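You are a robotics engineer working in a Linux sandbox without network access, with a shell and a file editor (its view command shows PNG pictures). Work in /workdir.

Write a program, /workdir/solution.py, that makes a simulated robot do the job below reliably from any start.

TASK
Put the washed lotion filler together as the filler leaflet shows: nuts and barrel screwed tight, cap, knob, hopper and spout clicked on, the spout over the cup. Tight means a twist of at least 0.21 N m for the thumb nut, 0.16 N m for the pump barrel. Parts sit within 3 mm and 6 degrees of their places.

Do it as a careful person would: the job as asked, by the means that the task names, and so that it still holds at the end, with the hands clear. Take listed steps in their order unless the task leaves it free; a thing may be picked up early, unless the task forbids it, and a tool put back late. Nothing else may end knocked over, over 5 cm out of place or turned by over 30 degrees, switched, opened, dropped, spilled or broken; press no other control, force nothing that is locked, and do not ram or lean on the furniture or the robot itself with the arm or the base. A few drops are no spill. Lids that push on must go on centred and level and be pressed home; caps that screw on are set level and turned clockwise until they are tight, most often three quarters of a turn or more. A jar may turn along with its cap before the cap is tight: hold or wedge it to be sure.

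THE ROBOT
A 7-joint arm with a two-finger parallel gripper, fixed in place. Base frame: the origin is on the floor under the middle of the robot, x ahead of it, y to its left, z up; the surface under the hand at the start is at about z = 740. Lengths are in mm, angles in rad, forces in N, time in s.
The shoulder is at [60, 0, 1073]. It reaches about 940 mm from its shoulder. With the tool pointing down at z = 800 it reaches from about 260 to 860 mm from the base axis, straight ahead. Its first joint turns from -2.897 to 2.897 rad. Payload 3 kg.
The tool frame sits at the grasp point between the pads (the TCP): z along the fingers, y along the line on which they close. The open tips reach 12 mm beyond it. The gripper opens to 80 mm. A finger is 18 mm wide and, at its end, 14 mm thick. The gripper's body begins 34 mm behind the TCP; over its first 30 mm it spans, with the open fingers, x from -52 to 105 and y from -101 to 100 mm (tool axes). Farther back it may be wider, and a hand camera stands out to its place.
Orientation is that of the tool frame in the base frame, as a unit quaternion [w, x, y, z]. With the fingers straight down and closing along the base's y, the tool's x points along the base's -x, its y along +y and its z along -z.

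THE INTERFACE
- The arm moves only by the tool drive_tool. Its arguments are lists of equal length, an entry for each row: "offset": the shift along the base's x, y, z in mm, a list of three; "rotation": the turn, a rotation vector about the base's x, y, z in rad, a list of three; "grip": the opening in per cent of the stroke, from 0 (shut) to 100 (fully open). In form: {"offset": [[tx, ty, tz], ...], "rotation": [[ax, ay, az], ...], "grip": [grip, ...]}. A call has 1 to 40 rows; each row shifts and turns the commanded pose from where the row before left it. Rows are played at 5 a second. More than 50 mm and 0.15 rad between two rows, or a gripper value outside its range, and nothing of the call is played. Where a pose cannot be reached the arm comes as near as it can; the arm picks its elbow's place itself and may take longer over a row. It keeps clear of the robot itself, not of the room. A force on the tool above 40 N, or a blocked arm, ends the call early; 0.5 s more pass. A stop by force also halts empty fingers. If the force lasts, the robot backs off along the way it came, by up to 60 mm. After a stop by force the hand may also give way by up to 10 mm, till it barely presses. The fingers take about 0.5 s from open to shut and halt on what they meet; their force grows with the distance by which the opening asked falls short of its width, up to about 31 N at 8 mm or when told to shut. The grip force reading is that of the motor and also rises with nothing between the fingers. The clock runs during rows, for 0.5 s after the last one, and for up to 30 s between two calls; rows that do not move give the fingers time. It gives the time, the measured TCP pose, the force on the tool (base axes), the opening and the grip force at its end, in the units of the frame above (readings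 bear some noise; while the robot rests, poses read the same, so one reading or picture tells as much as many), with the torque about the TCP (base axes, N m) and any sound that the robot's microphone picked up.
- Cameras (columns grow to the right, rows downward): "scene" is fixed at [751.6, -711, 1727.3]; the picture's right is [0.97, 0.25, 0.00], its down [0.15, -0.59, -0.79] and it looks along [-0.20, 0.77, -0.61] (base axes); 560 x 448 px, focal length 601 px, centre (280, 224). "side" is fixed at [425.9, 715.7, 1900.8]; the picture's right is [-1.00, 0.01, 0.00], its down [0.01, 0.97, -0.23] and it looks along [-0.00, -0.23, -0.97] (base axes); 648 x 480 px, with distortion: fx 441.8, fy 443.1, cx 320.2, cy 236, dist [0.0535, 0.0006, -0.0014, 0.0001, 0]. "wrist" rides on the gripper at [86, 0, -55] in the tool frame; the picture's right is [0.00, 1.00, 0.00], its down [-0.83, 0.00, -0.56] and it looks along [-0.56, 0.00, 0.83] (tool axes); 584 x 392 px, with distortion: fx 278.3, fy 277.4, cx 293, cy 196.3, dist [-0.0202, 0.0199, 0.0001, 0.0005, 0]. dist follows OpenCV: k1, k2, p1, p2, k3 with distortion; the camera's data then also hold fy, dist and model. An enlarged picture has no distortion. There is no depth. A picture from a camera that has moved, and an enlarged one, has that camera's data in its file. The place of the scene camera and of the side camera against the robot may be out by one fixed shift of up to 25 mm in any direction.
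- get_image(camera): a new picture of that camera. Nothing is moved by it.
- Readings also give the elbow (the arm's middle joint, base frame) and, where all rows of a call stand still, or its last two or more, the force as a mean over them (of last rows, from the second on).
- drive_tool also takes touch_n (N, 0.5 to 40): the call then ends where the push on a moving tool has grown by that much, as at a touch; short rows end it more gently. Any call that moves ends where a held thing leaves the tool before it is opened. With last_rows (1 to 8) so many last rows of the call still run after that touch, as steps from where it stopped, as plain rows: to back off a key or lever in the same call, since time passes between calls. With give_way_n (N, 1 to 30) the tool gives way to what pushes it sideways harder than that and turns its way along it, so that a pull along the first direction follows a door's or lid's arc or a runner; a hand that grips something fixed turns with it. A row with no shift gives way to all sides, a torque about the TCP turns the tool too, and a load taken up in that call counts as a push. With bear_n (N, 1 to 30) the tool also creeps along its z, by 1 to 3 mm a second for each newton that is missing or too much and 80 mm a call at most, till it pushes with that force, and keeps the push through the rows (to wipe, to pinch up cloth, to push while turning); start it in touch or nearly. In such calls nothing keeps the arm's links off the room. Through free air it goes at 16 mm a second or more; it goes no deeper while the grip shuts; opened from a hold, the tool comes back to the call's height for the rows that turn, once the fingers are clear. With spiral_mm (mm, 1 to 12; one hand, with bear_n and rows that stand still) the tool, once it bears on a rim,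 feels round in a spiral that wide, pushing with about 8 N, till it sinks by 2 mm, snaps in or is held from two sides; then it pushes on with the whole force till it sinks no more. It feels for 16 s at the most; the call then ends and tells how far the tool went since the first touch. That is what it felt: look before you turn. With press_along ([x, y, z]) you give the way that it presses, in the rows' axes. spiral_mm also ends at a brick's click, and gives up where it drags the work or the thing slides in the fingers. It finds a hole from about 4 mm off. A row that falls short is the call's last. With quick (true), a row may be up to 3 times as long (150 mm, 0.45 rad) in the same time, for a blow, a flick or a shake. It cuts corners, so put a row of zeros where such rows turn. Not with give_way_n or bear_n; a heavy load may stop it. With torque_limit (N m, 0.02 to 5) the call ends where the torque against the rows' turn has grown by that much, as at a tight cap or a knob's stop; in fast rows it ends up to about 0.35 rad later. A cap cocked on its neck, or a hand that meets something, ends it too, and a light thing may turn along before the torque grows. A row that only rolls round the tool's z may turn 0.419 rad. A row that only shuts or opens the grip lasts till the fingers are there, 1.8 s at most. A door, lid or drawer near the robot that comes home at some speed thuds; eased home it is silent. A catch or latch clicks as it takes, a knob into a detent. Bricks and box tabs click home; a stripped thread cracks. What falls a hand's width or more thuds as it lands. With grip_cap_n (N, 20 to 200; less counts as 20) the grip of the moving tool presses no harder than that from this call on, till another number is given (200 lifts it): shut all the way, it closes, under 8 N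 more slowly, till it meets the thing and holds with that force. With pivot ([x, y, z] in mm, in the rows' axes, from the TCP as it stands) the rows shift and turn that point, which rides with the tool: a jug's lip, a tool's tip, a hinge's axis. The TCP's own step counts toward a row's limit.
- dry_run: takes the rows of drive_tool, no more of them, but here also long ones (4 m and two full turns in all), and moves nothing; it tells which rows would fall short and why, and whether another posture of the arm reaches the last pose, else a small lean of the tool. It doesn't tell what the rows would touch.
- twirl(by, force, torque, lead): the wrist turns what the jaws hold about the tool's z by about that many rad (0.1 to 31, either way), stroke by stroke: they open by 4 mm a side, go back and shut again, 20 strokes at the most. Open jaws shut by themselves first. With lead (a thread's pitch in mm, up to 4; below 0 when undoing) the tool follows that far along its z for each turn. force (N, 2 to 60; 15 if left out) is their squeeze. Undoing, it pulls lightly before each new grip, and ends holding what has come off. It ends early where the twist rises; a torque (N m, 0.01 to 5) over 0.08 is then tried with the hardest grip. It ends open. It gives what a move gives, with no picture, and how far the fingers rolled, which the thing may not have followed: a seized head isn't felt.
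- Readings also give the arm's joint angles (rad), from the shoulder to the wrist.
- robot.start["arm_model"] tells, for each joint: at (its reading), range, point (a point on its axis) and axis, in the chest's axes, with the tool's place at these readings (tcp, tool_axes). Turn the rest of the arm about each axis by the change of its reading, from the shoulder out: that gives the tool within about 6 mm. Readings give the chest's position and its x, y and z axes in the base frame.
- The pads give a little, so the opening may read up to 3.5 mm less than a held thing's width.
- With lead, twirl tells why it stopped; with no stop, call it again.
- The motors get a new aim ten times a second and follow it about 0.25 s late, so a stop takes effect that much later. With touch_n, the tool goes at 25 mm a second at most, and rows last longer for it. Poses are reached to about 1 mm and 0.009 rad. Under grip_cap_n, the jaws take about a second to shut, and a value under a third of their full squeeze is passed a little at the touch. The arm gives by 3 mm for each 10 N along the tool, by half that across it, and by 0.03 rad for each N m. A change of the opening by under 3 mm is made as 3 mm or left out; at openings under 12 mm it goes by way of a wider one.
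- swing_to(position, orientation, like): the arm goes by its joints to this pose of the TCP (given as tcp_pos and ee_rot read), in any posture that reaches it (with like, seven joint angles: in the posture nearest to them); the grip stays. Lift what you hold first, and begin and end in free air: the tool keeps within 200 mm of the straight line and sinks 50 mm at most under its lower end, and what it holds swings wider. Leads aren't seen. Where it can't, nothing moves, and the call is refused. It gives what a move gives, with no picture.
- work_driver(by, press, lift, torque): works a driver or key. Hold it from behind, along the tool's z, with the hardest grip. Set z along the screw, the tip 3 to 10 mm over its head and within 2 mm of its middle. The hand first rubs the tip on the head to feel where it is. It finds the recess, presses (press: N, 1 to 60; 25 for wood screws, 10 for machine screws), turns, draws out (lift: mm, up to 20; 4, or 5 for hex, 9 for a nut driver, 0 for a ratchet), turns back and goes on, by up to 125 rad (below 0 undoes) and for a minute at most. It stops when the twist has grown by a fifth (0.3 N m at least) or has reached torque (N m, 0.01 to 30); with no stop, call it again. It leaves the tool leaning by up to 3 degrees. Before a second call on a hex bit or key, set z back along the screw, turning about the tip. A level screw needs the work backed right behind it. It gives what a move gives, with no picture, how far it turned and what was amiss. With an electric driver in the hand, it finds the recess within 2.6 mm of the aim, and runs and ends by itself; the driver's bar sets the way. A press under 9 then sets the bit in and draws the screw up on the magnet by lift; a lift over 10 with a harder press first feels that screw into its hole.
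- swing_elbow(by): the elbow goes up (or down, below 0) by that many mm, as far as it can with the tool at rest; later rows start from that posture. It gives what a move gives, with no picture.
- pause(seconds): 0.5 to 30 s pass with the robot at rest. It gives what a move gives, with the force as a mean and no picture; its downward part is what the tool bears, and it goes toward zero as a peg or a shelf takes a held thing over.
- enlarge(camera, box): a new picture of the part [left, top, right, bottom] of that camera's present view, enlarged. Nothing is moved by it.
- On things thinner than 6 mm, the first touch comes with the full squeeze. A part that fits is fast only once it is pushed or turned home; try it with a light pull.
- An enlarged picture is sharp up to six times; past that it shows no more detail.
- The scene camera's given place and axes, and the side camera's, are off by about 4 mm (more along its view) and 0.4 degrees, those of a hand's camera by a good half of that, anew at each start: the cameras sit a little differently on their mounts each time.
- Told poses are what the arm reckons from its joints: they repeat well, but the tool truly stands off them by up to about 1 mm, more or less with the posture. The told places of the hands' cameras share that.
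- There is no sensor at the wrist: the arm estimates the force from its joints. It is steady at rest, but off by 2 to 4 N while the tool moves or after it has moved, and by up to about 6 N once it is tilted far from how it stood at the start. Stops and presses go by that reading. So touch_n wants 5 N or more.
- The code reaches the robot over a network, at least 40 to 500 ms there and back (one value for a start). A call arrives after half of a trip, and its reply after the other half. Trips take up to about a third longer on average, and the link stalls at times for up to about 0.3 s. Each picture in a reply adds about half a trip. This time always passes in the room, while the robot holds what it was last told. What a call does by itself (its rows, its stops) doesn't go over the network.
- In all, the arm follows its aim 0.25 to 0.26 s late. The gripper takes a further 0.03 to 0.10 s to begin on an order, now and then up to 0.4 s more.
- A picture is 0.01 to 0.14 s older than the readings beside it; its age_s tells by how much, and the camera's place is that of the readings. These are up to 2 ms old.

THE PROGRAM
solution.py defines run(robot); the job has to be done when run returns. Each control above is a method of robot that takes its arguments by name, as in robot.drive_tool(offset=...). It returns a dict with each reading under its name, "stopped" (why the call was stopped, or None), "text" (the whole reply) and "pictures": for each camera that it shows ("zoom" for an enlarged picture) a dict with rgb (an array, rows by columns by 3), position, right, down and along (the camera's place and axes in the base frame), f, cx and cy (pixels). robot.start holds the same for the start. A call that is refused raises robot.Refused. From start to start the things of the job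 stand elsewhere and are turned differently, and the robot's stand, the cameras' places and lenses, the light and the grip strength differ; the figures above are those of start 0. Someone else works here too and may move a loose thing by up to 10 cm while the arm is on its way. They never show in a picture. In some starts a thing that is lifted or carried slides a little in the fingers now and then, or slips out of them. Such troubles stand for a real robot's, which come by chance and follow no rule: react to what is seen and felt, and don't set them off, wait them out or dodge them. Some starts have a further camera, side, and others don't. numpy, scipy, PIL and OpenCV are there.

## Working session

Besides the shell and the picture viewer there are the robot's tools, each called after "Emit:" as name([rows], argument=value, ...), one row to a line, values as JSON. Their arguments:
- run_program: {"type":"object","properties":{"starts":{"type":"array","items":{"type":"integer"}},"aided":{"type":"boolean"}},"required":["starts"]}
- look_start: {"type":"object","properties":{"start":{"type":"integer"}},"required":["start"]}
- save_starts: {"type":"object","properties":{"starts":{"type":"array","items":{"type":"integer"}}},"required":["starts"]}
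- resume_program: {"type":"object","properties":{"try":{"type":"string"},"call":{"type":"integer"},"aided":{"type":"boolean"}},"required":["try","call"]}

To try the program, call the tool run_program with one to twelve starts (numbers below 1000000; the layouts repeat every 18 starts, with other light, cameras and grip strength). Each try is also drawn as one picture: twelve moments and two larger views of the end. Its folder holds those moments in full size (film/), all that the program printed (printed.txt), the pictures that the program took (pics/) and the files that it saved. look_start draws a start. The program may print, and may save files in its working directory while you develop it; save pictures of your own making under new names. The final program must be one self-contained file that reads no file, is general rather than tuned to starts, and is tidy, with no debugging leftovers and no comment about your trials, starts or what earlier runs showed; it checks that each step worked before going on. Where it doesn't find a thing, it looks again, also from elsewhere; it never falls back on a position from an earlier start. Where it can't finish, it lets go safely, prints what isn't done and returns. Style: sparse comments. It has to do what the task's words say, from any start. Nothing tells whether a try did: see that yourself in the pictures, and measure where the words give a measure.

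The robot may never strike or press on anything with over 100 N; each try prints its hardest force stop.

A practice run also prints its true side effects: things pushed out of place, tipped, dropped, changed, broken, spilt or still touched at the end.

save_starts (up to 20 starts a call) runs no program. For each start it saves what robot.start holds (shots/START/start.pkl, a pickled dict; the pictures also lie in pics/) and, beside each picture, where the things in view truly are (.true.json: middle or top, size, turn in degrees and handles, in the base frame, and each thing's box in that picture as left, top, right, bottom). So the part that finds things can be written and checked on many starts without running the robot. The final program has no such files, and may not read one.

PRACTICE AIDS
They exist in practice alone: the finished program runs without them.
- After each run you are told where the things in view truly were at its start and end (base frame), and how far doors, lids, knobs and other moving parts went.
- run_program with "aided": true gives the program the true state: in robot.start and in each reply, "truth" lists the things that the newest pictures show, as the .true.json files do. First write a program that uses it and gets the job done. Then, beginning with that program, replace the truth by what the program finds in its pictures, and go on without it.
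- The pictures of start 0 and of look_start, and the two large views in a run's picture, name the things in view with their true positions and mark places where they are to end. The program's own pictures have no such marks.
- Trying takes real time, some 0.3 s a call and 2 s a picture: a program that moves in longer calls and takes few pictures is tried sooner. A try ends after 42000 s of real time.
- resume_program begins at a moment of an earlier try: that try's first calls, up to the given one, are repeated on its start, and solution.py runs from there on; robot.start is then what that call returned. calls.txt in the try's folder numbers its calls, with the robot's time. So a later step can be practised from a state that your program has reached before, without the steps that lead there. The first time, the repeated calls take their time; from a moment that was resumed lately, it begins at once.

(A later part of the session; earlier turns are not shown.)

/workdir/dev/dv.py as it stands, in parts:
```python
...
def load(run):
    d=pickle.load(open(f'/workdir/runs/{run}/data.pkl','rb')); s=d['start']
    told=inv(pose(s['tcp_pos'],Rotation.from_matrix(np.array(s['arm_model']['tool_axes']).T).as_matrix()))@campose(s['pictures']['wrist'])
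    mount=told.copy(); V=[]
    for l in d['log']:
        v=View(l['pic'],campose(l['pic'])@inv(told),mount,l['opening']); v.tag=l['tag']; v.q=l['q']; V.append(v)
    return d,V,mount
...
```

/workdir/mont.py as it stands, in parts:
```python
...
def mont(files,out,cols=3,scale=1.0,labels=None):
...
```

```bash
cd /workdir && cat src/20_parts.py src/30_fit.py src/40_arm.py
```

```text
# ---------------------------------------------------------------- the parts (mm; origin under the middle, z up)

STUD_X, PORT_X, ROW_Y = 100.0, 55.0, 40.0
RING = np.array([55.0, -35.0])
PLATE = 10.0


def base_shape():
    s = Shape().box([-125, -75, 0], [125, 75, PLATE - 0.6])
    s.outline([(-124.4, -74.4, 9.7), (124.4, -74.4, 9.7), (124.4, 74.4, 9.7), (-124.4, 74.4, 9.7)], 0.4)
    s.outline([(-100, -60, 11.1), (0, -60, 11.1), (0, -30, 11.1), (-100, -30, 11.1)])
    for x in (-STUD_X, STUD_X):
        s.lathe([(4, PLATE, 0), (4, 73.5, 0.3), (2.75, 75, 0.6)], (x, ROW_Y))
    return s.ring(np.array([*RING, 14.0]), 27.5, weight=0.2).ring(np.array([*RING, 14.0]), 30, weight=0.2)


def strip_shape(height, holes):
    s = Shape().box([-115, -25, 0], [115, 25, height], weight=1.0)
    for x, r in holes:
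        for side in {x, -x}:
            s.ring(np.array([side, 0, height]), r)
    return s


def cover_shape():
    s = strip_shape(10.4, [(STUD_X, 4.6)])
    for x, r, top in ((-PORT_X, 12, 22.5), (0, 14.1, 22.5), (PORT_X, 8, 26.5)):
        s.lathe([(r, 10.4, 0.5), (r, top - 1.2, 0.3), (r - 1, top, 0.3), (3.7, top, 1)], (x, 0))
    return s


def barrel_shape():
    s = Shape().lathe([(18.7, 0, 1), (18.7, 16, 0), (19, 16, 1), (19, 94.3, 0.7), (15.7, 95, 0.3), (14.4, 93.8, 0.5)])
    for z in range(28, 79, 10):
        s.ring(EZ * z, 19.05, weight=0.4)
    return s.ring(np.zeros(3), 15.2, weight=0.5)


def spout_shape():
    s = Shape().lathe([(12, 0, 1), (12, 30.1, 1), (4.8, 34.6, 0.3)]).ring(np.zeros(3), 8.6, weight=0.4)
    quarter = np.linspace(0, np.pi / 2, 4)
    path = [(0, 0, 34.6)] + [(0, 12.5 * (np.cos(t) - 1), 49.6 + 12.5 * np.sin(t)) for t in quarter]
    path += [(0, -62.5 - 12.5 * np.sin(t), 49.6 + 12.5 * np.cos(t)) for t in quarter] + [(0, -75, 36)]
    for a, b in zip(path, path[1:]):
        s.cone(a, b, 4.5, 4.5)
    return s.ring(np.array([0, -75, 36.0]), 4.5)


def lathe(*profile):
    return Shape().lathe(profile)


SHAPES = {
    "base": base_shape(),
    "block": strip_shape(28, [(STUD_X, 4.7), (PORT_X, 12), (0, 6.9)]),
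    "valve": lathe((10.3, 0, 0), (11.3, 1.2, 0.6), (11.3, 7, 1), (6, 9, 1), (6, 28, 0.6), (5.1, 29, 0.6)),
    "gasket": strip_shape(4.1, [(STUD_X, 4.6), (PORT_X, 7.9), (0, 7.9)]),
    "cover": cover_shape(),
    "nut": lathe((10, 0, 0), (10, 4, 0), (14.7, 4, 0.3), (14.7, 16, 0.3), (14.25, 17, 0.8), (4.4, 17, 1.5)),
    "barrel": barrel_shape(),
    "piston": lathe((14, 0, 0.3), (14, 18.7, 1), (5, 18.7, 0.3), (5, 133.8, 0.5), (3.8, 135, 1)),
    "cap": lathe((22.5, 0, 1), (22.5, 17, 0.6), (21.6, 18, 0.6), (5.75, 18, 1.5)),
    "collar": lathe((12, 0, 1), (12, 16.1, 1), (6.35, 16.1, 1)),
    "knob": lathe((10, 0, 0.2), (10, 11.4, 0), (16, 11.4, 1), (16, 23.4, 1), (13.25, 27, 1)),
    "cup": lathe((25.5, 0, 1), (25.9, 22, 1), (23.8, 22, 1)),
    "spout": spout_shape(),
    "hopper": lathe((16, 0, 1), (16, 16, 1), (29, 42, 0), (29, 110, 1), (27.8, 110, 1)),
    "lid": lathe((27, 0, 0), (27, 7, 0), (29.5, 7, 0.5), (29.5, 10.3, 1), (9, 14, 0.6), (9, 29, 0.6), (8, 30, 0.6)),
    "peg": lathe((7.5, 0, 0.7), (7.5, 13, 0.6), (6.5, 14, 0.6)),
}

# The hand in tool axes: low corner, high corner, pitch about the box's middle.
HAND = [((-21, -102, -52), (21, 102, -35), 0), ((-25, -103, -70), (25, 103, -52), 0),
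        ((-29, -103, -88), (29, 103, -70), 0), ((-32, -103, -127), (32, 103, -88), 0),
        ((-44, -44, -165), (44, 44, -102), 0), ((-32, -105, -150), (32, 105, -100), 0),
        ((-53, -17, -89), (-25, 17, -46), 0), ((81, -13, -79), (107, 13, -53), -0.6),
        ((27, -6, -87), (93, 6, -75), -0.44)]
FINGER = [((-9, 0, -7), (9, 14.5, 10)), ((-10.5, 7, -13), (10.5, 19, -5)),
          ((-10.5, 10, -22), (10.5, 25, -13)), ((-10.5, 1, -40), (10.5, 27, -22))]


def finger_shape(opening):
    s = Shape()
    for side in (1, -1):
        for low, high in FINGER:
            s.box(low, high, pose([0, side * opening / 2, 0], np.diag([side, side, 1.0])))
    return s


def pad_shape(opening):
    """The edges of the finger pads that the wrist camera sees."""
    s = Shape()
    for side in (1, -1):
        for a, b in (((8.5, 9.4, -5.8), (8.5, 9.4, 7.7)), ((8.5, 3, 8.7), (8.5, 12, 8.7)),
                     ((-8.5, 3, -6.8), (-8.5, 7, -6.8)), ((7.5, 8.05, -6.8), (-7.5, 8.05, -6.8))):
            s.line(*(np.array([x, side * (opening / 2 + y), z]) for x, y, z in (a, b)), step=0.7)
    return s

# ---------------------------------------------------------------- fitting shapes to pictures

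LINEAR = (((np.arange(256) + 14) / 269) ** 2.4).astype(np.float32)


class View:
    """One undistorted picture of the wrist camera, with the tool pose at which it was taken."""

    def __init__(self, picture, tool, mount, opening):
        self.rgb = np.ascontiguousarray(picture["rgb"])
        self.f = float(picture["f"])
        self.centre = np.array([picture["cx"], picture["cy"]], float) - 0.5
        self.size = np.array(self.rgb.shape[1::-1])
        self.tool, self.mount, self.opening = tool, mount, opening
        self.light = cv2.GaussianBlur(LINEAR[self.rgb], (0, 0), 0.9)

    @property
    def camera(self):
        return self.tool @ self.mount

    def project(self, points):
        v = apply(inv(self.camera), points)
        return self.centre + self.f * v[..., :2] / np.maximum(v[..., 2:], 1e-3)

    def scale(self, point):
        """Pixels per millimetre at a point."""
        return self.f / max(apply(inv(self.camera), point)[2], 20.0)

    def inside(self, pixels, margin=2):
        return np.all((pixels > margin) & (pixels < self.size - 1 - margin), axis=-1)

    def rays(self, pixels):
        pixels = np.asarray(pixels, float)
        v = np.concatenate([(pixels - self.centre) / self.f, np.ones(pixels.shape[:-1] + (1,))], -1)
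        return v @ self.camera[:3, :3].T

    def on_plane(self, pixels, z):
        eye, d = self.camera[:3, 3], self.rays(pixels)
        return eye + d * (z - eye[2]) / np.minimum(d[..., 2:], -1e-3)

    def hidden(self, points, others=(), fingers=True):
        eye = self.camera[:3, 3]
        hidden = ~self.inside(self.project(points))
        blockers = [(shape, T, 0.6) for shape, T in others]
        if fingers:
            blockers.append((finger_shape(round(self.opening)), self.tool, 0.8))
        for shape, T, grow in blockers:
            back = inv(T)
            hidden |= shape.hides(apply(back, points), apply(back, eye), grow)
        return hidden


def sample(image, pixels):
    """Bilinear samples of an image at an array of pixel places."""
    flat = np.ascontiguousarray(pixels, np.float32).reshape(-1, 2)
    n = len(flat)
    if not n:
        return np.zeros(pixels.shape[:-1] + image.shape[2:], image.dtype)
    grid = np.resize(flat, (n // 512 + 1, 512, 2))
    out = cv2.remap(image, grid, None, cv2.INTER_LINEAR, borderMode=cv2.BORDER_REPLICATE)
    return out.reshape((-1,) + image.shape[2:])[:n].reshape(pixels.shape[:-1] + image.shape[2:])


class Trace:
    """The visible edge points of a shape in one view, and the picture's edges next to them."""

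    def __init__(self, view, shape, T, others=(), fingers=True):
        self.view = view
        eye = apply(inv(T), view.camera[:3, 3])
        rows = shape.contour(eye)
        self.total = rows[~shape.hides(rows[:, :3], eye), 6].sum()
        self.index = np.flatnonzero(~shape.hides(rows[:, :3], eye)
                                    & ~view.hidden(apply(T, rows[:, :3]), others, fingers))
        rows = rows[self.index]
        self.points, self.weight = rows[:, :3], rows[:, 6]
        self.pixels = view.project(apply(T, self.points))
        self.along = unit(view.project(apply(T, self.points + 0.1 * rows[:, 3:6])) - self.pixels)
        self.normal = self.along[:, ::-1] * [1, -1]
        self.scale = view.scale(apply(T, shape.edges[:, :3].mean(axis=0)))

    def profile(self, reach):
        """Slope of the light, and its contrast, along each normal from -reach to reach pixels."""
        s = np.arange(-reach - 1, reach + 2)[None, :, None, None]
        t = np.array([-2.0, 0.0, 2.0])[None, None, :, None]
        places = self.pixels[:, None, None] + s * self.normal[:, None, None] + t * self.along[:, None, None]
        light = sample(self.view.light, places).mean(axis=2)
        slope = (light[:, 2:] - light[:, :-2]) / 2
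        level = light[:, 1:-1] * 0.7 + light[:, 1:-1].mean(axis=-1, keepdims=True) * 0.3 + 0.004
        return np.linalg.norm(slope, axis=-1), 56 * np.linalg.norm(slope / level ** 0.78, axis=-1)

    def search(self, reach):
        """Keep the three best edges within reach (pixels) of each point."""
        reach = int(np.ceil(reach)) + 1
        g, contrast = self.profile(reach)
        left, mid, right = g[:, :-2], g[:, 1:-1], g[:, 2:]
        peak = np.where((mid > left) & (mid >= right) & (contrast[:, 1:-1] > 1.5), contrast[:, 1:-1], 0.0)
        fine = 0.5 * (left - right) / np.minimum(left - 2 * mid + right, -1e-9)
        place = np.arange(1 - reach, reach) + np.clip(fine, -0.5, 0.5)
        best = np.argsort(-peak, axis=1)[:, :3]
        strength = np.take_along_axis(peak, best, 1)
        self.found = np.take_along_axis(place, best, 1)
        self.trust = strength / (strength + 4) * np.sqrt(strength / np.maximum(strength[:, :1], 1e-6))

    def offsets(self, T, points=None):
        moved = self.view.project(apply(T, self.points if points is None else points))
        return np.sum((moved - self.pixels) * self.normal, axis=1)

    def match(self, offsets, width):
        """Each point's miss to its likeliest edge, and the weight of that match."""
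        miss = self.found - offsets[:, None]
        likely = self.trust / (1 + (miss / width) ** 2) ** 2
        k = np.argmax(likely, axis=1)[:, None]
        return np.take_along_axis(miss, k, 1)[:, 0], np.take_along_axis(likely, k, 1)[:, 0] * self.weight


def settle(traces, offsets_at, slack, start, width, rounds=4):
    """Robust Gauss-Newton on parameters x, each held to zero as tightly as its slack says."""
    x, slack = np.array(start, float), np.asarray(slack, float)
    free = np.flatnonzero(slack > 0)
    here = offsets_at(x)
    steps = np.minimum(slack, 1.0) * 1e-3
    slopes = [offsets_at(x + steps[k] * np.eye(len(x))[k]) for k in free]
    J = [np.stack([(s[i] - here[i]) / steps[k] for k, s in zip(free, slopes)], 1) for i in range(len(traces))]
    dx = np.zeros(len(free))
    for _ in range(rounds):
        H, g = np.diag(1 / slack[free] ** 2), -(x[free] + dx) / slack[free] ** 2
        for trace, at, j in zip(traces, here, J):
            miss, weight = trace.match(at + j @ dx, max(width * trace.scale, 0.8))
            weight = weight * 0.25 / (1 + (0.12 * trace.scale) ** 2)
            H, g = H + (j.T * weight) @ j, g + j.T @ (weight * miss)
        dx = dx + np.linalg.solve(H, g)
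    x[free] += dx
    return x


class Fit:
    def __init__(self, T, score, seen):
        self.T, self.score, self.seen = T, score, seen


def nudge(T, x, centre, axes=np.eye(3)):
    return shifted(turned(T, axes @ x[3:6], centre), axes @ x[:3])


def judge(shape, T, views, others=(), tolerance=0.45):
    """The share of the shape's visible edges that the pictures bear out, and how much is visible."""
    hit = count = total = 0.0
    for view in views:
        trace = Trace(view, shape, T, others)
        total += trace.total
        if len(trace.points):
            width = max(tolerance * trace.scale, 1.1)
            trace.search(2 * width)
            near = np.exp(-0.5 * (trace.found / width) ** 2) * np.minimum(trace.trust / 0.55, 1.0)
            hit += near.max(axis=1) @ trace.weight
            count += trace.weight.sum()
    return Fit(T, hit / max(count, 12.0), count / max(total, 1e-6))


def fit_shape(shape, T, views, slack, others=(), reach=(3.0, 1.5, 0.8, 0.5), axes=np.eye(3), centre=None):
    """Refine the pose T; slack says how far it may shift (mm) and turn (rad) along axes."""
    centre = apply(T, shape.edges[:, :3].mean(axis=0)) if centre is None else centre
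    x = np.zeros(6)
    for r in reach:
        traces = [Trace(view, shape, nudge(T, x, centre, axes), others) for view in views]
        traces = [t for t in traces if len(t.points) > 5]
        if not traces:
            break
        for t in traces:
            t.search(max(1.3 * r * t.scale, 2.5))
        x = settle(traces, lambda x: [t.offsets(nudge(T, x, centre, axes)) for t in traces], slack, x, 0.6 * r)
    return judge(shape, nudge(T, x, centre, axes), views, others)

# ---------------------------------------------------------------- the arm

FLIP = np.diag([-1.0, 1.0, -1.0])


def camera_pose(picture):
    axes = np.array([picture["right"], picture["down"], picture["along"]], float).T
    return pose(picture["position"], Rotation.from_matrix(axes).as_matrix())


class Chain:
    """The arm's kinematics, for many poses at once."""

    def __init__(self, start):
        model = start["arm_model"]
        chest = pose(start["chest position"], np.array(start["chest axes"], float).T)
        self.at, self.range = np.array(model["at"]), np.array(model["range"])
        self.point = apply(chest, model["point"])
        self.axis = unit(model["axis"]) @ chest[:3, :3].T
        self.tool = chest @ pose(model["tcp"], Rotation.from_matrix(np.array(model["tool_axes"]).T).as_matrix())

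    def forward(self, q):
        """Tool poses, and a point and the direction of each joint's axis."""
        R, p = np.tile(np.eye(3), (len(q), 1, 1)), np.zeros((len(q), 3))
        points, axes = [], []
        for k in range(7):
            points.append(R @ self.point[k] + p)
            axes.append(R @ self.axis[k])
            R = R @ rot((q[:, k:k + 1] - self.at[k]) * self.axis[k])
            p = points[-1] - R @ self.point[k]
        T = np.tile(np.eye(4), (len(q), 1, 1))
        T[:, :3, :3], T[:, :3, 3] = R, p
        return T @ self.tool, np.stack(points, 1), np.stack(axes, 1)

    def azimuth(self, T):
        return np.arctan2(T[..., 1, 3] - self.point[0, 1], T[..., 0, 3] - self.point[0, 0])

    def solve(self, goals):
        """Joint angles with the elbow up, and how far each posture is from its limits (< 0: no reach)."""
        azimuth = self.azimuth(goals)
        middle = self.range[6].mean()
        q = np.tile([0, 0.3, 0, 2.1, 0, 0.75, 0], (len(goals), 1))
        q[:, 0] = azimuth
        q[:, 6] = middle + wrap(azimuth - np.arctan2(-goals[:, 0, 1], goals[:, 1, 1]) - middle)
        for step in range(22):
            T, points, axes = self.forward(q)
            miss = np.c_[(goals[:, :3, 3] - T[:, :3, 3]) / 400, rotvec(goals[:, :3, :3] @ T[:, :3, :3].swapaxes(1, 2))]
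            J = np.concatenate([np.cross(axes, T[:, None, :3, 3] - points) / 400, axes], 2).swapaxes(1, 2)
            back = J.swapaxes(1, 2) @ np.linalg.inv(J @ J.swapaxes(1, 2) + 2e-3 * np.eye(6))
            wish = np.zeros_like(q)
            if step < 16:
                wish[:, 2], wish[:, 4] = -0.3 * q[:, 2], -0.06 * q[:, 4]
            dq = wish + (back @ (miss - (J @ wish[..., None])[..., 0])[..., None])[..., 0]
            dq /= np.maximum(np.abs(dq).max(axis=1, keepdims=True) / 0.3, 1)
            q = np.clip(q + dq, self.range[:, 0], self.range[:, 1])
        room = np.minimum(q - self.range[:, 0], self.range[:, 1] - q)
        room[:, 3] = np.minimum(room[:, 3], q[:, 3] - 0.55)
        return q, np.where(np.linalg.norm(miss, axis=1) < 0.006, room.min(axis=1), -1.0)

    def links(self, q):
        """The wrist and forearm as capsules: two ends and a radius."""
        _, points, axes = self.forward(q)
        wrist, side, fore = points[:, 5], axes[:, 5], axes[:, 4]
        neck = points[:, 6] + axes[:, 6] * np.sum((wrist - points[:, 6]) * axes[:, 6], axis=1, keepdims=True)
        return [(wrist - 8 * side, wrist + 80 * side, 57), (wrist, neck, 54), (wrist, wrist - 384 * fore, 60),
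                (wrist + 80 * side, wrist + 45 * side - 200 * fore, 50)]

    def angles(self, T, q):
        """Yaw, pitch and roll of the tool, the yaw unwound as the wrist joint is."""
        a = Rotation.from_matrix(T[:3, :3] @ FLIP).as_euler("ZYX")
        near = self.azimuth(T) - q[6]
        a[0] = near + wrap(a[0] - near)
        return a


class Arm:
    def __init__(self, robot):
        self.robot, self.reading = robot, robot.start
        self.chain = Chain(robot.start)
        self.told = inv(pose(robot.start["tcp_pos"], self.chain.tool[:3, :3])) @ camera_pose(robot.start["pictures"]["wrist"])
        self.mount = self.told.copy()
        lens = robot.start["pictures"]["wrist"]
        self.focal, self.middle = float(lens["f"]), np.array([lens["cx"], lens["cy"]], float)
        self.frame = np.array(lens["rgb"].shape[1::-1], float)
        self.asked = float(self.reading["opening"])

    @property
    def tool(self):
        w, x, y, z = self.reading["ee_rot"]
        return pose(self.reading["tcp_pos"], Rotation.from_quat([x, y, z, w]).as_matrix())

    @property
    def joints(self):
        return np.array(self.reading["joint angles"], float)

    @property
    def opening(self):
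        return float(self.reading["opening"])

    @property
    def force(self):
        return np.array(self.reading.get("mean force", self.reading["ft_force"]), float)

    def call(self, name, **arguments):
        try:
            self.reading = getattr(self.robot, name)(**arguments)
        except self.robot.Refused as why:
            raise Failed(f"the robot refused {name}: {why}")
        return self.reading["stopped"]

    def rows(self, shifts, turns=None, rest=0, **options):
        """Play rows of shifts and turns, then rest rows; tells why it stopped early, if it did."""
        shifts = np.vstack([np.reshape(shifts, (-1, 3)), np.zeros((rest, 3))])
        turns = np.zeros_like(shifts) if turns is None else np.vstack([turns, np.zeros((rest, 3))])
        for k in range(0, len(shifts), 40):
            part = slice(k, k + 40)
            stopped = self.call("drive_tool", offset=shifts[part].tolist(), rotation=turns[part].tolist(),
                                grip=[self.asked / 0.8] * len(shifts[part]), **options)
            if stopped:
                return stopped
        return None

    def follow(self, path, speed=200.0, rest=1, **options):
        """Move through tool poses, starting and ending gently."""
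        poses = np.array([self.tool] + list(path))
        turn = rotvec(poses[1:, :3, :3] @ poses[:-1, :3, :3].swapaxes(1, 2))
        shift = np.diff(poses[:, :3, 3], axis=0)
        cost = np.maximum(np.linalg.norm(shift, axis=1) / (speed / 5), np.linalg.norm(turn, axis=1) / 0.13) + 1e-6
        total = np.r_[0, np.cumsum(cost)]
        pace = np.ones(int(np.ceil(total[-1])) + 1 if total[-1] > 0.3 else 1)
        pace[[0, -1]] = 0.5
        marks = np.r_[0, np.cumsum(pace)] / pace.sum() * total[-1]
        k = np.clip(np.searchsorted(total, marks) - 1, 0, len(cost) - 1)
        share = ((marks - total[k]) / cost[k])[:, None]
        places, axes = poses[k, :3, 3] + share * shift[k], rot(share * turn[k]) @ poses[k, :3, :3]
        return self.rows(np.diff(places, axis=0), rotvec(axes[1:] @ axes[:-1].swapaxes(1, 2)), rest, **options)

    def miss(self, goal, point=np.zeros(3)):
        tool = self.tool
        return np.linalg.norm(apply(goal, point) - apply(tool, point)), np.linalg.norm(rotvec(goal[:3, :3] @ tool[:3, :3].T))

    def trim(self, goal, point=np.zeros(3), tolerance=0.35, tries=5):
        """Creep onto a pose until a point of the tool is within tolerance; the joints stick a little."""
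        for _ in range(tries):
            shift, turn = self.miss(goal, point)
            if shift < tolerance and turn < 0.004:
                break
            tool = self.tool
            self.rows([(goal[:3, 3] - tool[:3, 3]) * 0.8], [rotvec(goal[:3, :3] @ tool[:3, :3].T) * 0.8])

    def grip(self, width):
        self.asked = float(np.clip(width, 0, 80))
        self.rows([], rest=2)

    def picture(self, points=None, box=None):
        """An enlarged wrist picture that holds the given points."""
        if box is None:
            v = apply(inv(self.tool @ self.mount), points)
            pixels = np.clip(self.middle + self.focal * v[:, :2] / np.maximum(v[:, 2:], 10), 0, self.frame)
            low, high = pixels.min(axis=0), pixels.max(axis=0)
            size = self.frame * np.clip(((high - low + 12) / self.frame).max(), 0.17, 1.0)
            low = np.clip((low + high - size) / 2, 0, self.frame - size)
            box = np.r_[low, low + size]
        picture = self.robot.enlarge(camera="wrist", box=[int(b) for b in box])["pictures"]["zoom"]
        return View(picture, camera_pose(picture) @ inv(self.told), self.mount, self.opening)
```

```bash
cd /workdir && cat dev/dv.py dev/collect.py tab.py mont.py
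```

```text
import sys,glob,pickle,json,os
sys.path.insert(0,'/workdir')
from mont import mont
for f in sorted(glob.glob('/workdir/src/*.py')): exec(compile(open(f).read(),f,'exec'))
np.set_printoptions(precision=2,suppress=True,linewidth=200)
def campose(p): return pose(p['position'],Rotation.from_matrix(np.array([p['right'],p['down'],p['along']]).T).as_matrix())
def load(run):
    d=pickle.load(open(f'/workdir/runs/{run}/data.pkl','rb')); s=d['start']
    told=inv(pose(s['tcp_pos'],Rotation.from_matrix(np.array(s['arm_model']['tool_axes']).T).as_matrix()))@campose(s['pictures']['wrist'])
    mount=told.copy(); V=[]
    for l in d['log']:
        v=View(l['pic'],campose(l['pic'])@inv(told),mount,l['opening']); v.tag=l['tag']; v.q=l['q']; V.append(v)
    return d,V,mount
def tpose(t):
    T=pose(t['centre'],rot(EZ*np.radians(t['yaw']))); T[2,3]=t['foot_top_z'][0]; return T
def draw(view,items,k=1.0,others=(),crop=True,fingers=True):
    im=cv2.resize(view.rgb,None,fx=k,fy=k,interpolation=cv2.INTER_CUBIC); P=[]
    for shape,T in items:
        t=Trace(view,shape,T,others,fingers)
        for p in (t.pixels+0.5)*k-0.5: cv2.circle(im,(int(p[0]*16),int(p[1]*16)),14,(255,0,255),-1,cv2.LINE_AA,4); P.append(p)
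    if crop and P:
        P=np.array(P); lo=np.maximum(P.min(0)-25,0).astype(int); hi=(P.max(0)+25).astype(int); im=im[lo[1]:hi[1],lo[0]:hi[0]]
    return np.ascontiguousarray(im)
import pickle,json
from scipy.spatial.transform import Rotation as Rot
def q2R(q): return Rot.from_quat([q[1],q[2],q[3],q[0]]).as_matrix()
def run(robot):
    S=dict(last=robot.start,g=100); LOG=[]
    def cur(): return pose(S['last']['tcp_pos'],q2R(S['last']['ee_rot']))
    def go(T,g=None):
        if g is not None: S['g']=g
        C=cur(); d=T[:3,3]-C[:3,3]; w=rotvec(T[:3,:3]@C[:3,:3].T)
        n=max(2,int(np.ceil(np.linalg.norm(d)/45)),int(np.ceil(np.linalg.norm(w)/0.14)))
        S['last']=robot.drive_tool(offset=[list(d/n)]*n+[[0,0,0]]*2,rotation=[list(w/n)]*n+[[0,0,0]]*2,grip=[S['g']]*(n+2))
    def shot(tag,box):
        z=robot.enlarge(camera='wrist',box=[int(b) for b in box])['pictures']['zoom']
        LOG.append(dict(tag=tag,pic=z,tool=cur(),opening=S['last']['opening'],q=S['last']['joint angles']))
    def aim(tag,P,half):
        C=cur()@pose([85.5,0,-54.5],np.array([[0,1,0],[-.827,0,-.562],[-.562,0,.827]]).T)
        v=apply(inv(C),P); u=v[:2]/v[2]*278+[293,196]; h=max(33,half*278/v[2])
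        shot(tag,[max(0,u[0]-h*1.49),max(0,u[1]-h),min(584,u[0]+h*1.49),min(392,u[1]+h)])
    truth=list(robot.start['truth'])
    go(shifted(cur(),[0,0,1060-cur()[2,3]]))
    for az in (-28,-4,20,44,68,92):
        a=np.radians(az); go(pose(heading(a)*530+[0,0,1060],fingers_down(a,-0.35))); shot('survey',[40,0,544,338])
    names={}
    for t in truth: names.setdefault(t['name'],[]).append(t)
    items=[(n,np.array(t['centre'],float),max(t['size'])) for n in names for t in names[n]]
    pis=names['piston'][0]; yw=np.radians(pis['yaw'])
    items.append(('hopper',np.array(pis['centre'])+heading(yw)*-95+heading(yw+np.pi/2)*98-[0,0,20],140))
    items.sort(key=lambda i:-bearing(i[1]))
    flip=1
    for n,P,size in items:
        a=bearing(P); tall=np.linalg.norm(P[:2]-pis['centre'][:2])<260
        z=915 if tall else 860
        if size>200: z=930
        for dy in ((-1.2,0,1.2) if n!='filler base' else (-1.9,-1.0,0,1.0,1.9))[::flip]:
            R=fingers_down(a+dy); d=(z+54.5-P[2])/0.827
            cam=P-R@np.array([-.562,0,.827])*d
            T=pose(cam-R@np.array([85.5,0,-54.5]),R)
            if cur()[2,3]<z-5: go(shifted(cur(),[0,0,z-cur()[2,3]]))
            go(shifted(T,[0,0,max(0,cur()[2,3]-z)])) if cur()[2,3]>z+5 else None
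            go(T); aim(n,P,size*0.55+6)
            if n=='filler base' and dy==0:
                for g in (100,50,0):
                    go(cur(),g); shot('fingers',[120,200,466,392] if g==100 else [200,240,386,365] if g else [235,265,351,343])
                go(cur(),100)
        flip=-flip
    pickle.dump(dict(log=LOG,truth=truth,start={k:v for k,v in robot.start.items()}),open('data.pkl','wb'))
import json,glob,pickle
import numpy as np
T={}
for s in range(18):
    th={}
    for f in glob.glob(f'shots/{s}/pics/*.true.json'):
        for t in json.load(open(f))['things']:
            th[(t['name'],tuple(t['centre']))]=t
    T[s]=list(th.values())
names=sorted({t['name'] for s in T for t in T[s]})
print(names)
for n in names:
    print(n)
    for s in T:
        print('  ',s,' | '.join(f"{[int(v) for v in t['centre']]} y{t['yaw']:.0f} t{t['tilt']} z{[int(v) for v in t['foot_top_z']]}"+str({k:v for k,v in t.items() if k not in('name','centre','size','yaw','tilt','foot_top_z','box')} or '') for t in T[s] if t['name']==n))
for s in range(18):
    d=pickle.load(open(f'shots/{s}/start.pkl','rb'))
    print(s,d['tcp_pos'],d['ee_rot'],d['chest position'],d['joint angles'],{k:(v['rgb'].shape,round(v['f'])) for k,v in d['pictures'].items()})
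import sys
from PIL import Image, ImageDraw
def mont(files,out,cols=3,scale=1.0,labels=None):
    ims=[Image.open(f).convert('RGB') if isinstance(f,str) else Image.fromarray(f) for f in files]
    ims=[i.resize((int(i.width*scale),int(i.height*scale)),Image.LANCZOS) for i in ims]
    w=max(i.width for i in ims);h=max(i.height for i in ims)
    rows=(len(ims)+cols-1)//cols
    M=Image.new('RGB',(w*cols,h*rows))
    d=ImageDraw.Draw(M)
    for k,i in enumerate(ims):
        M.paste(i,((k%cols)*w,(k//cols)*h))
        d.text(((k%cols)*w+3,(k//cols)*h+3),labels[k] if labels else (files[k][-30:] if isinstance(files[k],str) else str(k)),fill=(255,255,0))
    M.save(out)
if __name__=='__main__':
    mont(sys.argv[4:],sys.argv[1],int(sys.argv[2]),float(sys.argv[3]))
```

View /workdir/start0/pics/000_scene.png

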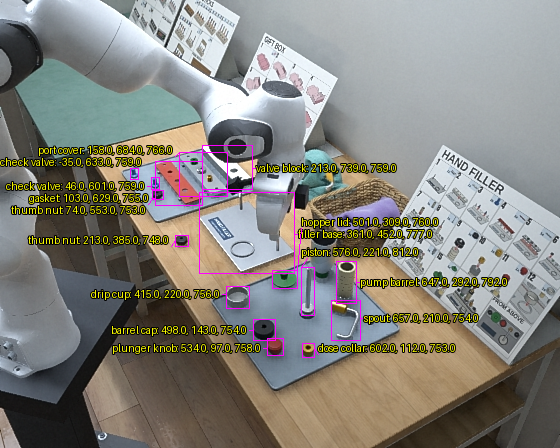

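```bash
cd /workdir && cat > /tmp/a.py <<'E'
exec(open('/workdir/dev/dv.py').read())
d,V,m=load('006_start0')
mont([v.rgb for v in V if v.tag=='survey'],'/tmp/s.png',3,1.0)
print([v.rgb.shape for v in V if v.tag=='survey'])
for t in d['truth']: print(t)
print(d['start']['arm_model'])
E
python3 /tmp/a.py; ls shots/0 shots/0/pics
```

```text
[(391, 584, 3), (391, 584, 3), (391, 584, 3), (391, 584, 3), (391, 584, 3), (391, 584, 3)]
{'name': 'filler base', 'centre': [361.0, 452.0, 777.0], 'size': [250.0, 150.0, 75.0], 'yaw': -46.0, 'tilt': 0, 'foot_top_z': [740.0, 815.0]}
{'name': 'valve block', 'centre': [213.0, 739.0, 759.0], 'size': [230.0, 50.0, 28.0], 'yaw': -45.0, 'tilt': 0, 'foot_top_z': [745.0, 773.0]}
{'name': 'check valve', 'centre': [-35.0, 633.0, 759.0], 'size': [23.0, 23.0, 29.0], 'yaw': 179.0, 'tilt': 0, 'foot_top_z': [745.0, 774.0]}
{'name': 'check valve', 'centre': [46.0, 601.0, 759.0], 'size': [23.0, 23.0, 29.0], 'yaw': 134.0, 'tilt': 0, 'foot_top_z': [745.0, 774.0]}
{'name': 'gasket', 'centre': [103.0, 629.0, 755.0], 'size': [230.0, 50.0, 4.0], 'yaw': -45.0, 'tilt': 0, 'foot_top_z': [753.0, 757.0]}
{'name': 'port cover', 'centre': [158.0, 684.0, 766.0], 'size': [230.0, 50.0, 26.0], 'yaw': -45.0, 'tilt': 0, 'foot_top_z': [753.0, 779.0]}
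{'name': 'piston', 'centre': [576.0, 221.0, 812.0], 'size': [28.0, 28.0, 135.0], 'yaw': -45.0, 'tilt': 0, 'foot_top_z': [745.0, 880.0]}
{'name': 'dose collar', 'centre': [602.0, 112.0, 753.0], 'size': [24.0, 24.0, 16.0], 'yaw': -135.0, 'tilt': 0, 'foot_top_z': [745.0, 761.0]}
{'name': 'drip cup', 'centre': [415.0, 220.0, 756.0], 'size': [52.0, 52.0, 22.0], 'yaw': -117.0, 'tilt': 0, 'foot_top_z': [745.0, 767.0]}
{'name': 'hopper lid', 'centre': [501.0, 309.0, 760.0], 'size': [59.0, 59.0, 30.0], 'yaw': -5.0, 'tilt': 0, 'foot_top_z': [745.0, 775.0]}
{'name': 'thumb nut', 'centre': [74.0, 553.0, 753.0], 'size': [30.0, 30.0, 17.0], 'yaw': -45.0, 'tilt': 0, 'foot_top_z': [745.0, 762.0]}
{'name': 'thumb nut', 'centre': [213.0, 385.0, 748.0], 'size': [30.0, 30.0, 17.0], 'yaw': -146.0, 'tilt': 0, 'foot_top_z': [740.0, 757.0]}
{'name': 'pump barrel', 'centre': [647.0, 292.0, 792.0], 'size': [38.0, 38.0, 95.0], 'yaw': -45.0, 'tilt': 0, 'foot_top_z': [745.0, 840.0]}
{'name': 'barrel cap', 'centre': [498.0, 143.0, 754.0], 'size': [45.0, 45.0, 18.0], 'yaw': -45.0, 'tilt': 0, 'foot_top_z': [745.0, 763.0]}
{'name': 'plunger knob', 'centre': [534.0, 97.0, 758.0], 'size': [32.0, 32.0, 27.0], 'yaw': 118.0, 'tilt': 0, 'foot_top_z': [745.0, 772.0]}
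{'name': 'spout', 'centre': [657.0, 210.0, 754.0], 'size': [24.0, 93.0, 68.0], 'yaw': 82.0, 'tilt': 90, 'foot_top_z': [737.0, 770.0]}
{'at': [0.44244, -0.02304, 0.0178, 2.3185, -0.00087, 0.84648, 0.45989], 'range': [[-2.86234, 2.86234], [-1.72788, 1.72788], [-2.86234, 2.86234], [0.10472, 3.03687], [-2.86234, 2.86234], [-0.57596, 3.12414], [-3.64774, 2.07694]], 'point': [[60.0, 0.0, 0.0], [60.0, 0.0, 0.0], [53.4, -3.1, 315.9], [127.3, 33.5, 317.8], [433.9, 185.5, 125.1], [433.9, 185.5, 125.1], [512.8, 224.5, 18.0]], 'axis': [[0.0, 0.0, 1.0], [-0.4282, 0.9037, 0.0], [-0.0208, -0.0099, 0.9997], [-0.4443, 0.8959, -0.0004], [0.6709, 0.3324, -0.6628], [-0.4448, 0.8957, -0.001], [0.0001, -0.0011, -1.0]], 'slides': [False, False, False, False, False, False, False], 'tcp': [512.8, 224.4, -82.0], 'tool_axes': [[-1.0, -0.001, -0.0001], [-0.001, 1.0, -0.0011], [0.0001, -0.0011, -1.0]]}
shots/0:
pics
start.pkl

shots/0/pics:
000_scene.json
000_scene.png
000_scene.true.json
000_side.json
000_side.png
000_side.true.json
000_wrist.json
000_wrist.png
000_wrist.true.json
```

View /tmp/s.png

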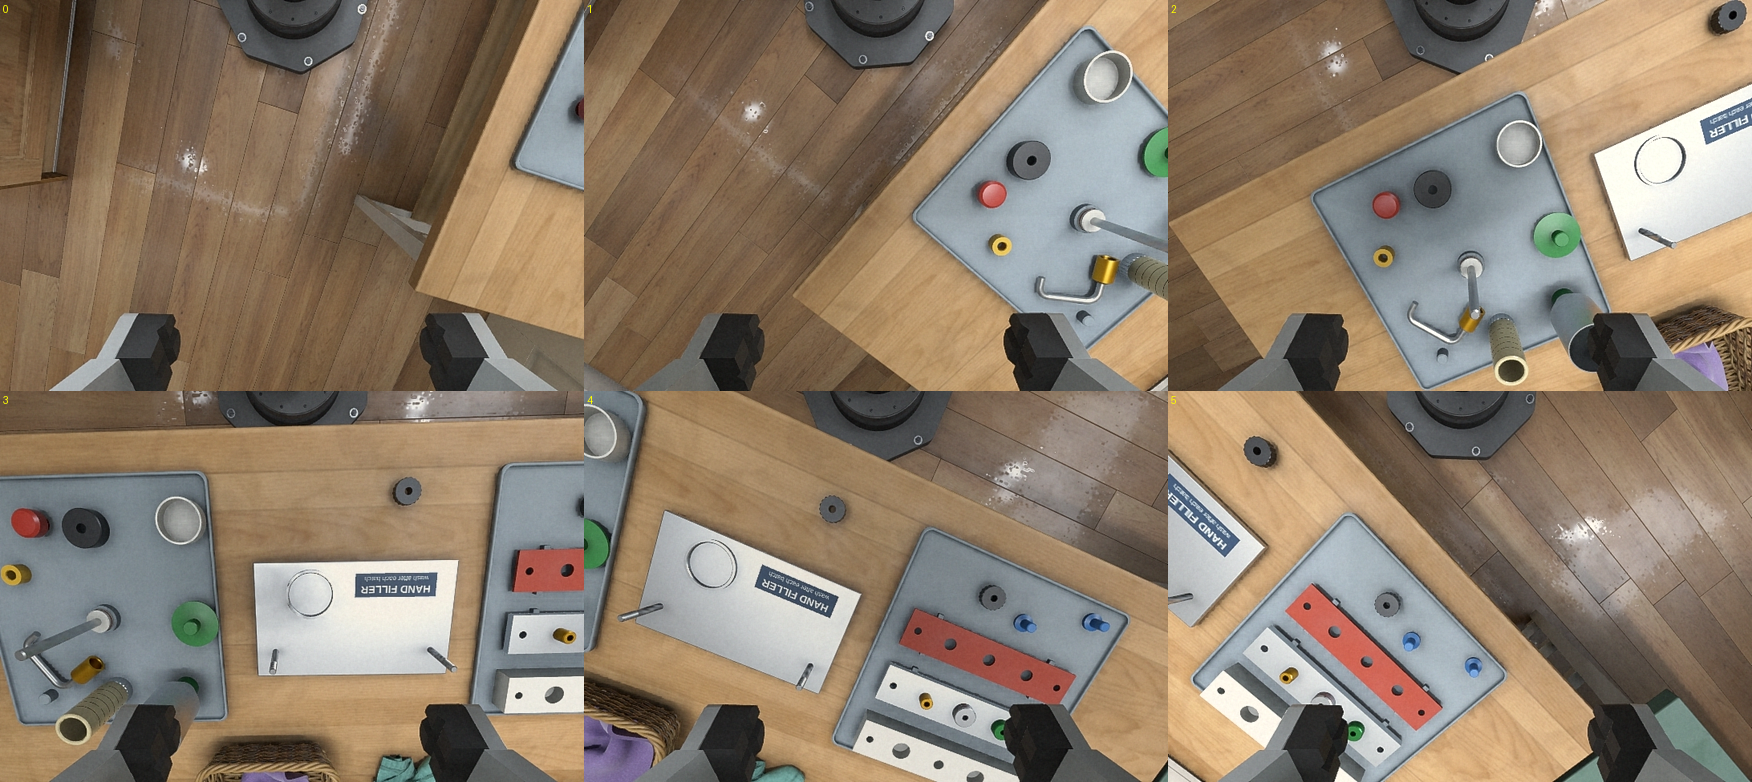

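```bash
cd /workdir && cat > dev/layouts.py <<'E'
import json,glob
import numpy as np
def layouts():
    L={}
    for s in range(18):
        th={}
        for f in glob.glob(f'/workdir/shots/{s}/pics/*.true.json'):
            for t in json.load(open(f))['things']:
                th[(t['name'],tuple(t['centre']))]=t
        L[s]=list(th.values())
    return L
if __name__=='__main__':
    L=layouts()
    short={'filler base':'base','valve block':'blk','port cover':'cov','gasket':'gas','piston':'pis','pump barrel':'bar','spout':'spo'}
    for s in L:
        print(s,len(L[s]),' '.join(f"{short[t['name']]}({t['centre'][0]:.0f},{t['centre'][1]:.0f} y{t['yaw']:.0f}"+(f" t{t['tilt']}" if t['tilt'] else '')+')' for n in short for t in L[s] if t['name']==n))
E
python3 dev/layouts.py; python3 - <<'E'
import pickle
for s in range(18):
    d=pickle.load(open(f'/workdir/shots/{s}/start.pkl','rb'))
    print(s,d['tcp_pos'],d['chest position'],d['arm_model']['point'][0],list(d['pictures']))
E
```

```text
0 16 base(361,452 y-46) blk(213,739 y-45) cov(158,684 y-45) gas(103,629 y-45) pis(576,221 y-45) bar(647,292 y-45) spo(657,210 y82 t90)
1 16 base(340,535 y-162) blk(198,810 y-54) cov(111,787 y117) gas(72,718 y-54) pis(538,329 y-45) bar(571,379 y53 t90) spo(643,288 y-145 t90)
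2 16 base(336,392 y-47) blk(257,763 y-45) cov(202,708 y-45) gas(146,653 y-45) pis(609,258 y-45) bar(672,334 y67 t90) spo(708,283 y-179 t90)
3 16 base(405,477 y-43) blk(232,771 y-45) cov(174,732 y137) gas(122,661 y-45) pis(609,258 y-45) bar(696,281 y47 t90) spo(750,225 y-151 t86)
4 16 base(381,467 y-53) blk(221,728 y-45) cov(166,672 y-45) gas(111,617 y-45) pis(578,225 y-46) bar(630,256 y104 t90) spo(686,158 y-95 t86)
5 16 base(567,162 y-95) blk(669,482 y-85) cov(591,476 y-85) gas(514,470 y-85) pis(563,-148 y-90) bar(666,-177 y-160 t90) spo(660,-294 y-107 t90)
6 16 base(511,204 y37) blk(678,540 y-83) cov(601,531 y-83) gas(523,522 y-83) pis(563,-98 y-90) bar(641,-89 y36 t90) spo(627,-161 y-180 t90)
7 16 base(369,516 y-52) blk(214,801 y-50) cov(155,750 y-50) gas(95,699 y-50) pis(589,274 y-47) bar(644,327 y72 t90) spo(689,217 y-169 t90)
8 16 base(325,470 y65) blk(237,801 y-49) cov(179,750 y-49) gas(120,699 y-49) pis(573,293 y-45) bar(626,351 y86 t90) spo(653,265 y27 t90)
9 16 base(381,485 y-135) blk(243,850 y-42) cov(191,792 y-42) gas(139,734 y-42) pis(604,339 y-44) bar(692,361 y46 t90) spo(676,300 y137 t90)
10 16 base(335,491 y-51) blk(186,763 y-45) cov(131,708 y-45) gas(76,653 y-45) pis(541,244 y-51) bar(599,285 y82 t90) spo(638,202 y-171 t90)
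11 16 base(597,113 y-92) blk(655,406 y-90) cov(577,406 y-90) gas(499,406 y-90) pis(563,-198 y-90) bar(663,-198 y-90) spo(636,-316 y-58 t90)
12 16 base(297,454 y-44) blk(210,777 y-48) cov(152,725 y-48) gas(93,673 y-48) pis(556,251 y-45) bar(592,301 y-173 t90) spo(671,234 y-45 t2)
13 16 base(402,551 y133) blk(207,776 y-44) cov(107,767 y-46 t4) gas(98,664 y-44) pis(573,293 y-45) bar(593,345 y40 t90) spo(659,308 y-134 t90)
14 16 base(337,481 y-46) blk(171,774 y-43) cov(118,717 y-43) gas(65,660 y-43) pis(548,253 y-43) bar(639,304 y-165 t90) spo(663,240 y-43 t2)
15 16 base(472,67 y-178) blk(621,378 y-87) cov(544,375 y-87) gas(466,371 y-87) pis(513,-248 y-90) bar(618,-259 y139 t90) spo(573,-349 y123 t90)
16 16 base(345,492 y-55) blk(156,772 y-40) cov(106,712 y-40) gas(57,652 y-40) pis(538,258 y-45) bar(595,310 y-100 t90) spo(641,176 y-163 t86)
17 16 base(306,524 y-132) blk(240,812 y-57) cov(174,770 y-57) gas(109,728 y-57) pis(538,329 y-45) bar(615,372 y-143 t90) spo(687,283 y-144 t86)
0 [512.9, 224.4, 990.9] [-0.0, -0.0, 1072.9] [60.0, 0.0, 0.0] ['scene', 'wrist', 'side']
1 [517.4, 208.2, 1053.7] [0.0, 0.0, 1072.9] [60.0, 0.0, 0.0] ['scene', 'wrist', 'side']
2 [428.5, 227.4, 1044.6] [-0.1, -0.1, 1073.0] [60.0, 0.0, 0.0] ['scene', 'wrist', 'side']
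3 [255.5, 386.1, 997.0] [-0.1, 0.0, 1073.0] [60.0, 0.0, 0.0] ['scene', 'wrist', 'side']
4 [462.2, 39.5, 1010.7] [-0.0, 0.0, 1073.2] [60.0, 0.0, 0.0] ['scene', 'wrist', 'side']
5 [479.4, 71.8, 1055.1] [-0.1, -0.3, 1072.9] [60.0, 0.0, 0.0] ['scene', 'wrist', 'side']
6 [429.9, 132.3, 1071.2] [0.1, -0.1, 1073.0] [60.0, 0.0, 0.0] ['scene', 'wrist', 'side']
7 [398.0, 277.5, 1082.2] [-0.2, -0.1, 1073.0] [60.0, 0.0, 0.0] ['scene', 'wrist', 'side']
8 [483.6, 85.1, 1083.4] [0.1, 0.0, 1073.1] [60.0, 0.0, 0.0] ['scene', 'wrist', 'side']
9 [396.5, 152.9, 1098.6] [0.0, -0.0, 1073.0] [60.0, 0.0, 0.0] ['scene', 'wrist', 'side']
10 [524.9, 174.8, 1038.2] [-0.2, -0.1, 1072.8] [60.0, 0.0, 0.0] ['scene', 'wrist', 'side']
11 [434.2, -35.5, 1090.9] [-0.1, 0.0, 1073.0] [60.0, 0.0, 0.0] ['scene', 'wrist', 'side']
12 [193.8, 353.1, 1016.8] [0.1, 0.0, 1072.9] [60.0, 0.0, 0.0] ['scene', 'wrist', 'side']
13 [498.0, 0.8, 1086.9] [0.0, 0.2, 1073.1] [60.0, 0.0, 0.0] ['scene', 'wrist', 'side']
14 [44.5, 473.5, 1054.7] [-0.1, -0.1, 1072.9] [60.0, 0.0, 0.0] ['scene', 'wrist', 'side']
15 [415.5, 126.2, 1037.8] [-0.0, -0.1, 1072.8] [60.0, 0.0, 0.0] ['scene', 'wrist', 'side']
16 [504.7, 10.4, 994.3] [0.1, 0.0, 1072.9] [60.0, 0.0, 0.0] ['scene', 'wrist', 'side']
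17 [73.9, 532.7, 1081.0] [-0.1, -0.1, 1073.0] [60.0, 0.0, 0.0] ['scene', 'wrist', 'side']
```

```bash
cd /workdir && python3 mont.py /tmp/m.png 3 1.0 $(for s in 1 2 5 8 12 13 14 17 3; do ls shots/$s/pics/000_scene.png; done)
```

```text
(no output)
```

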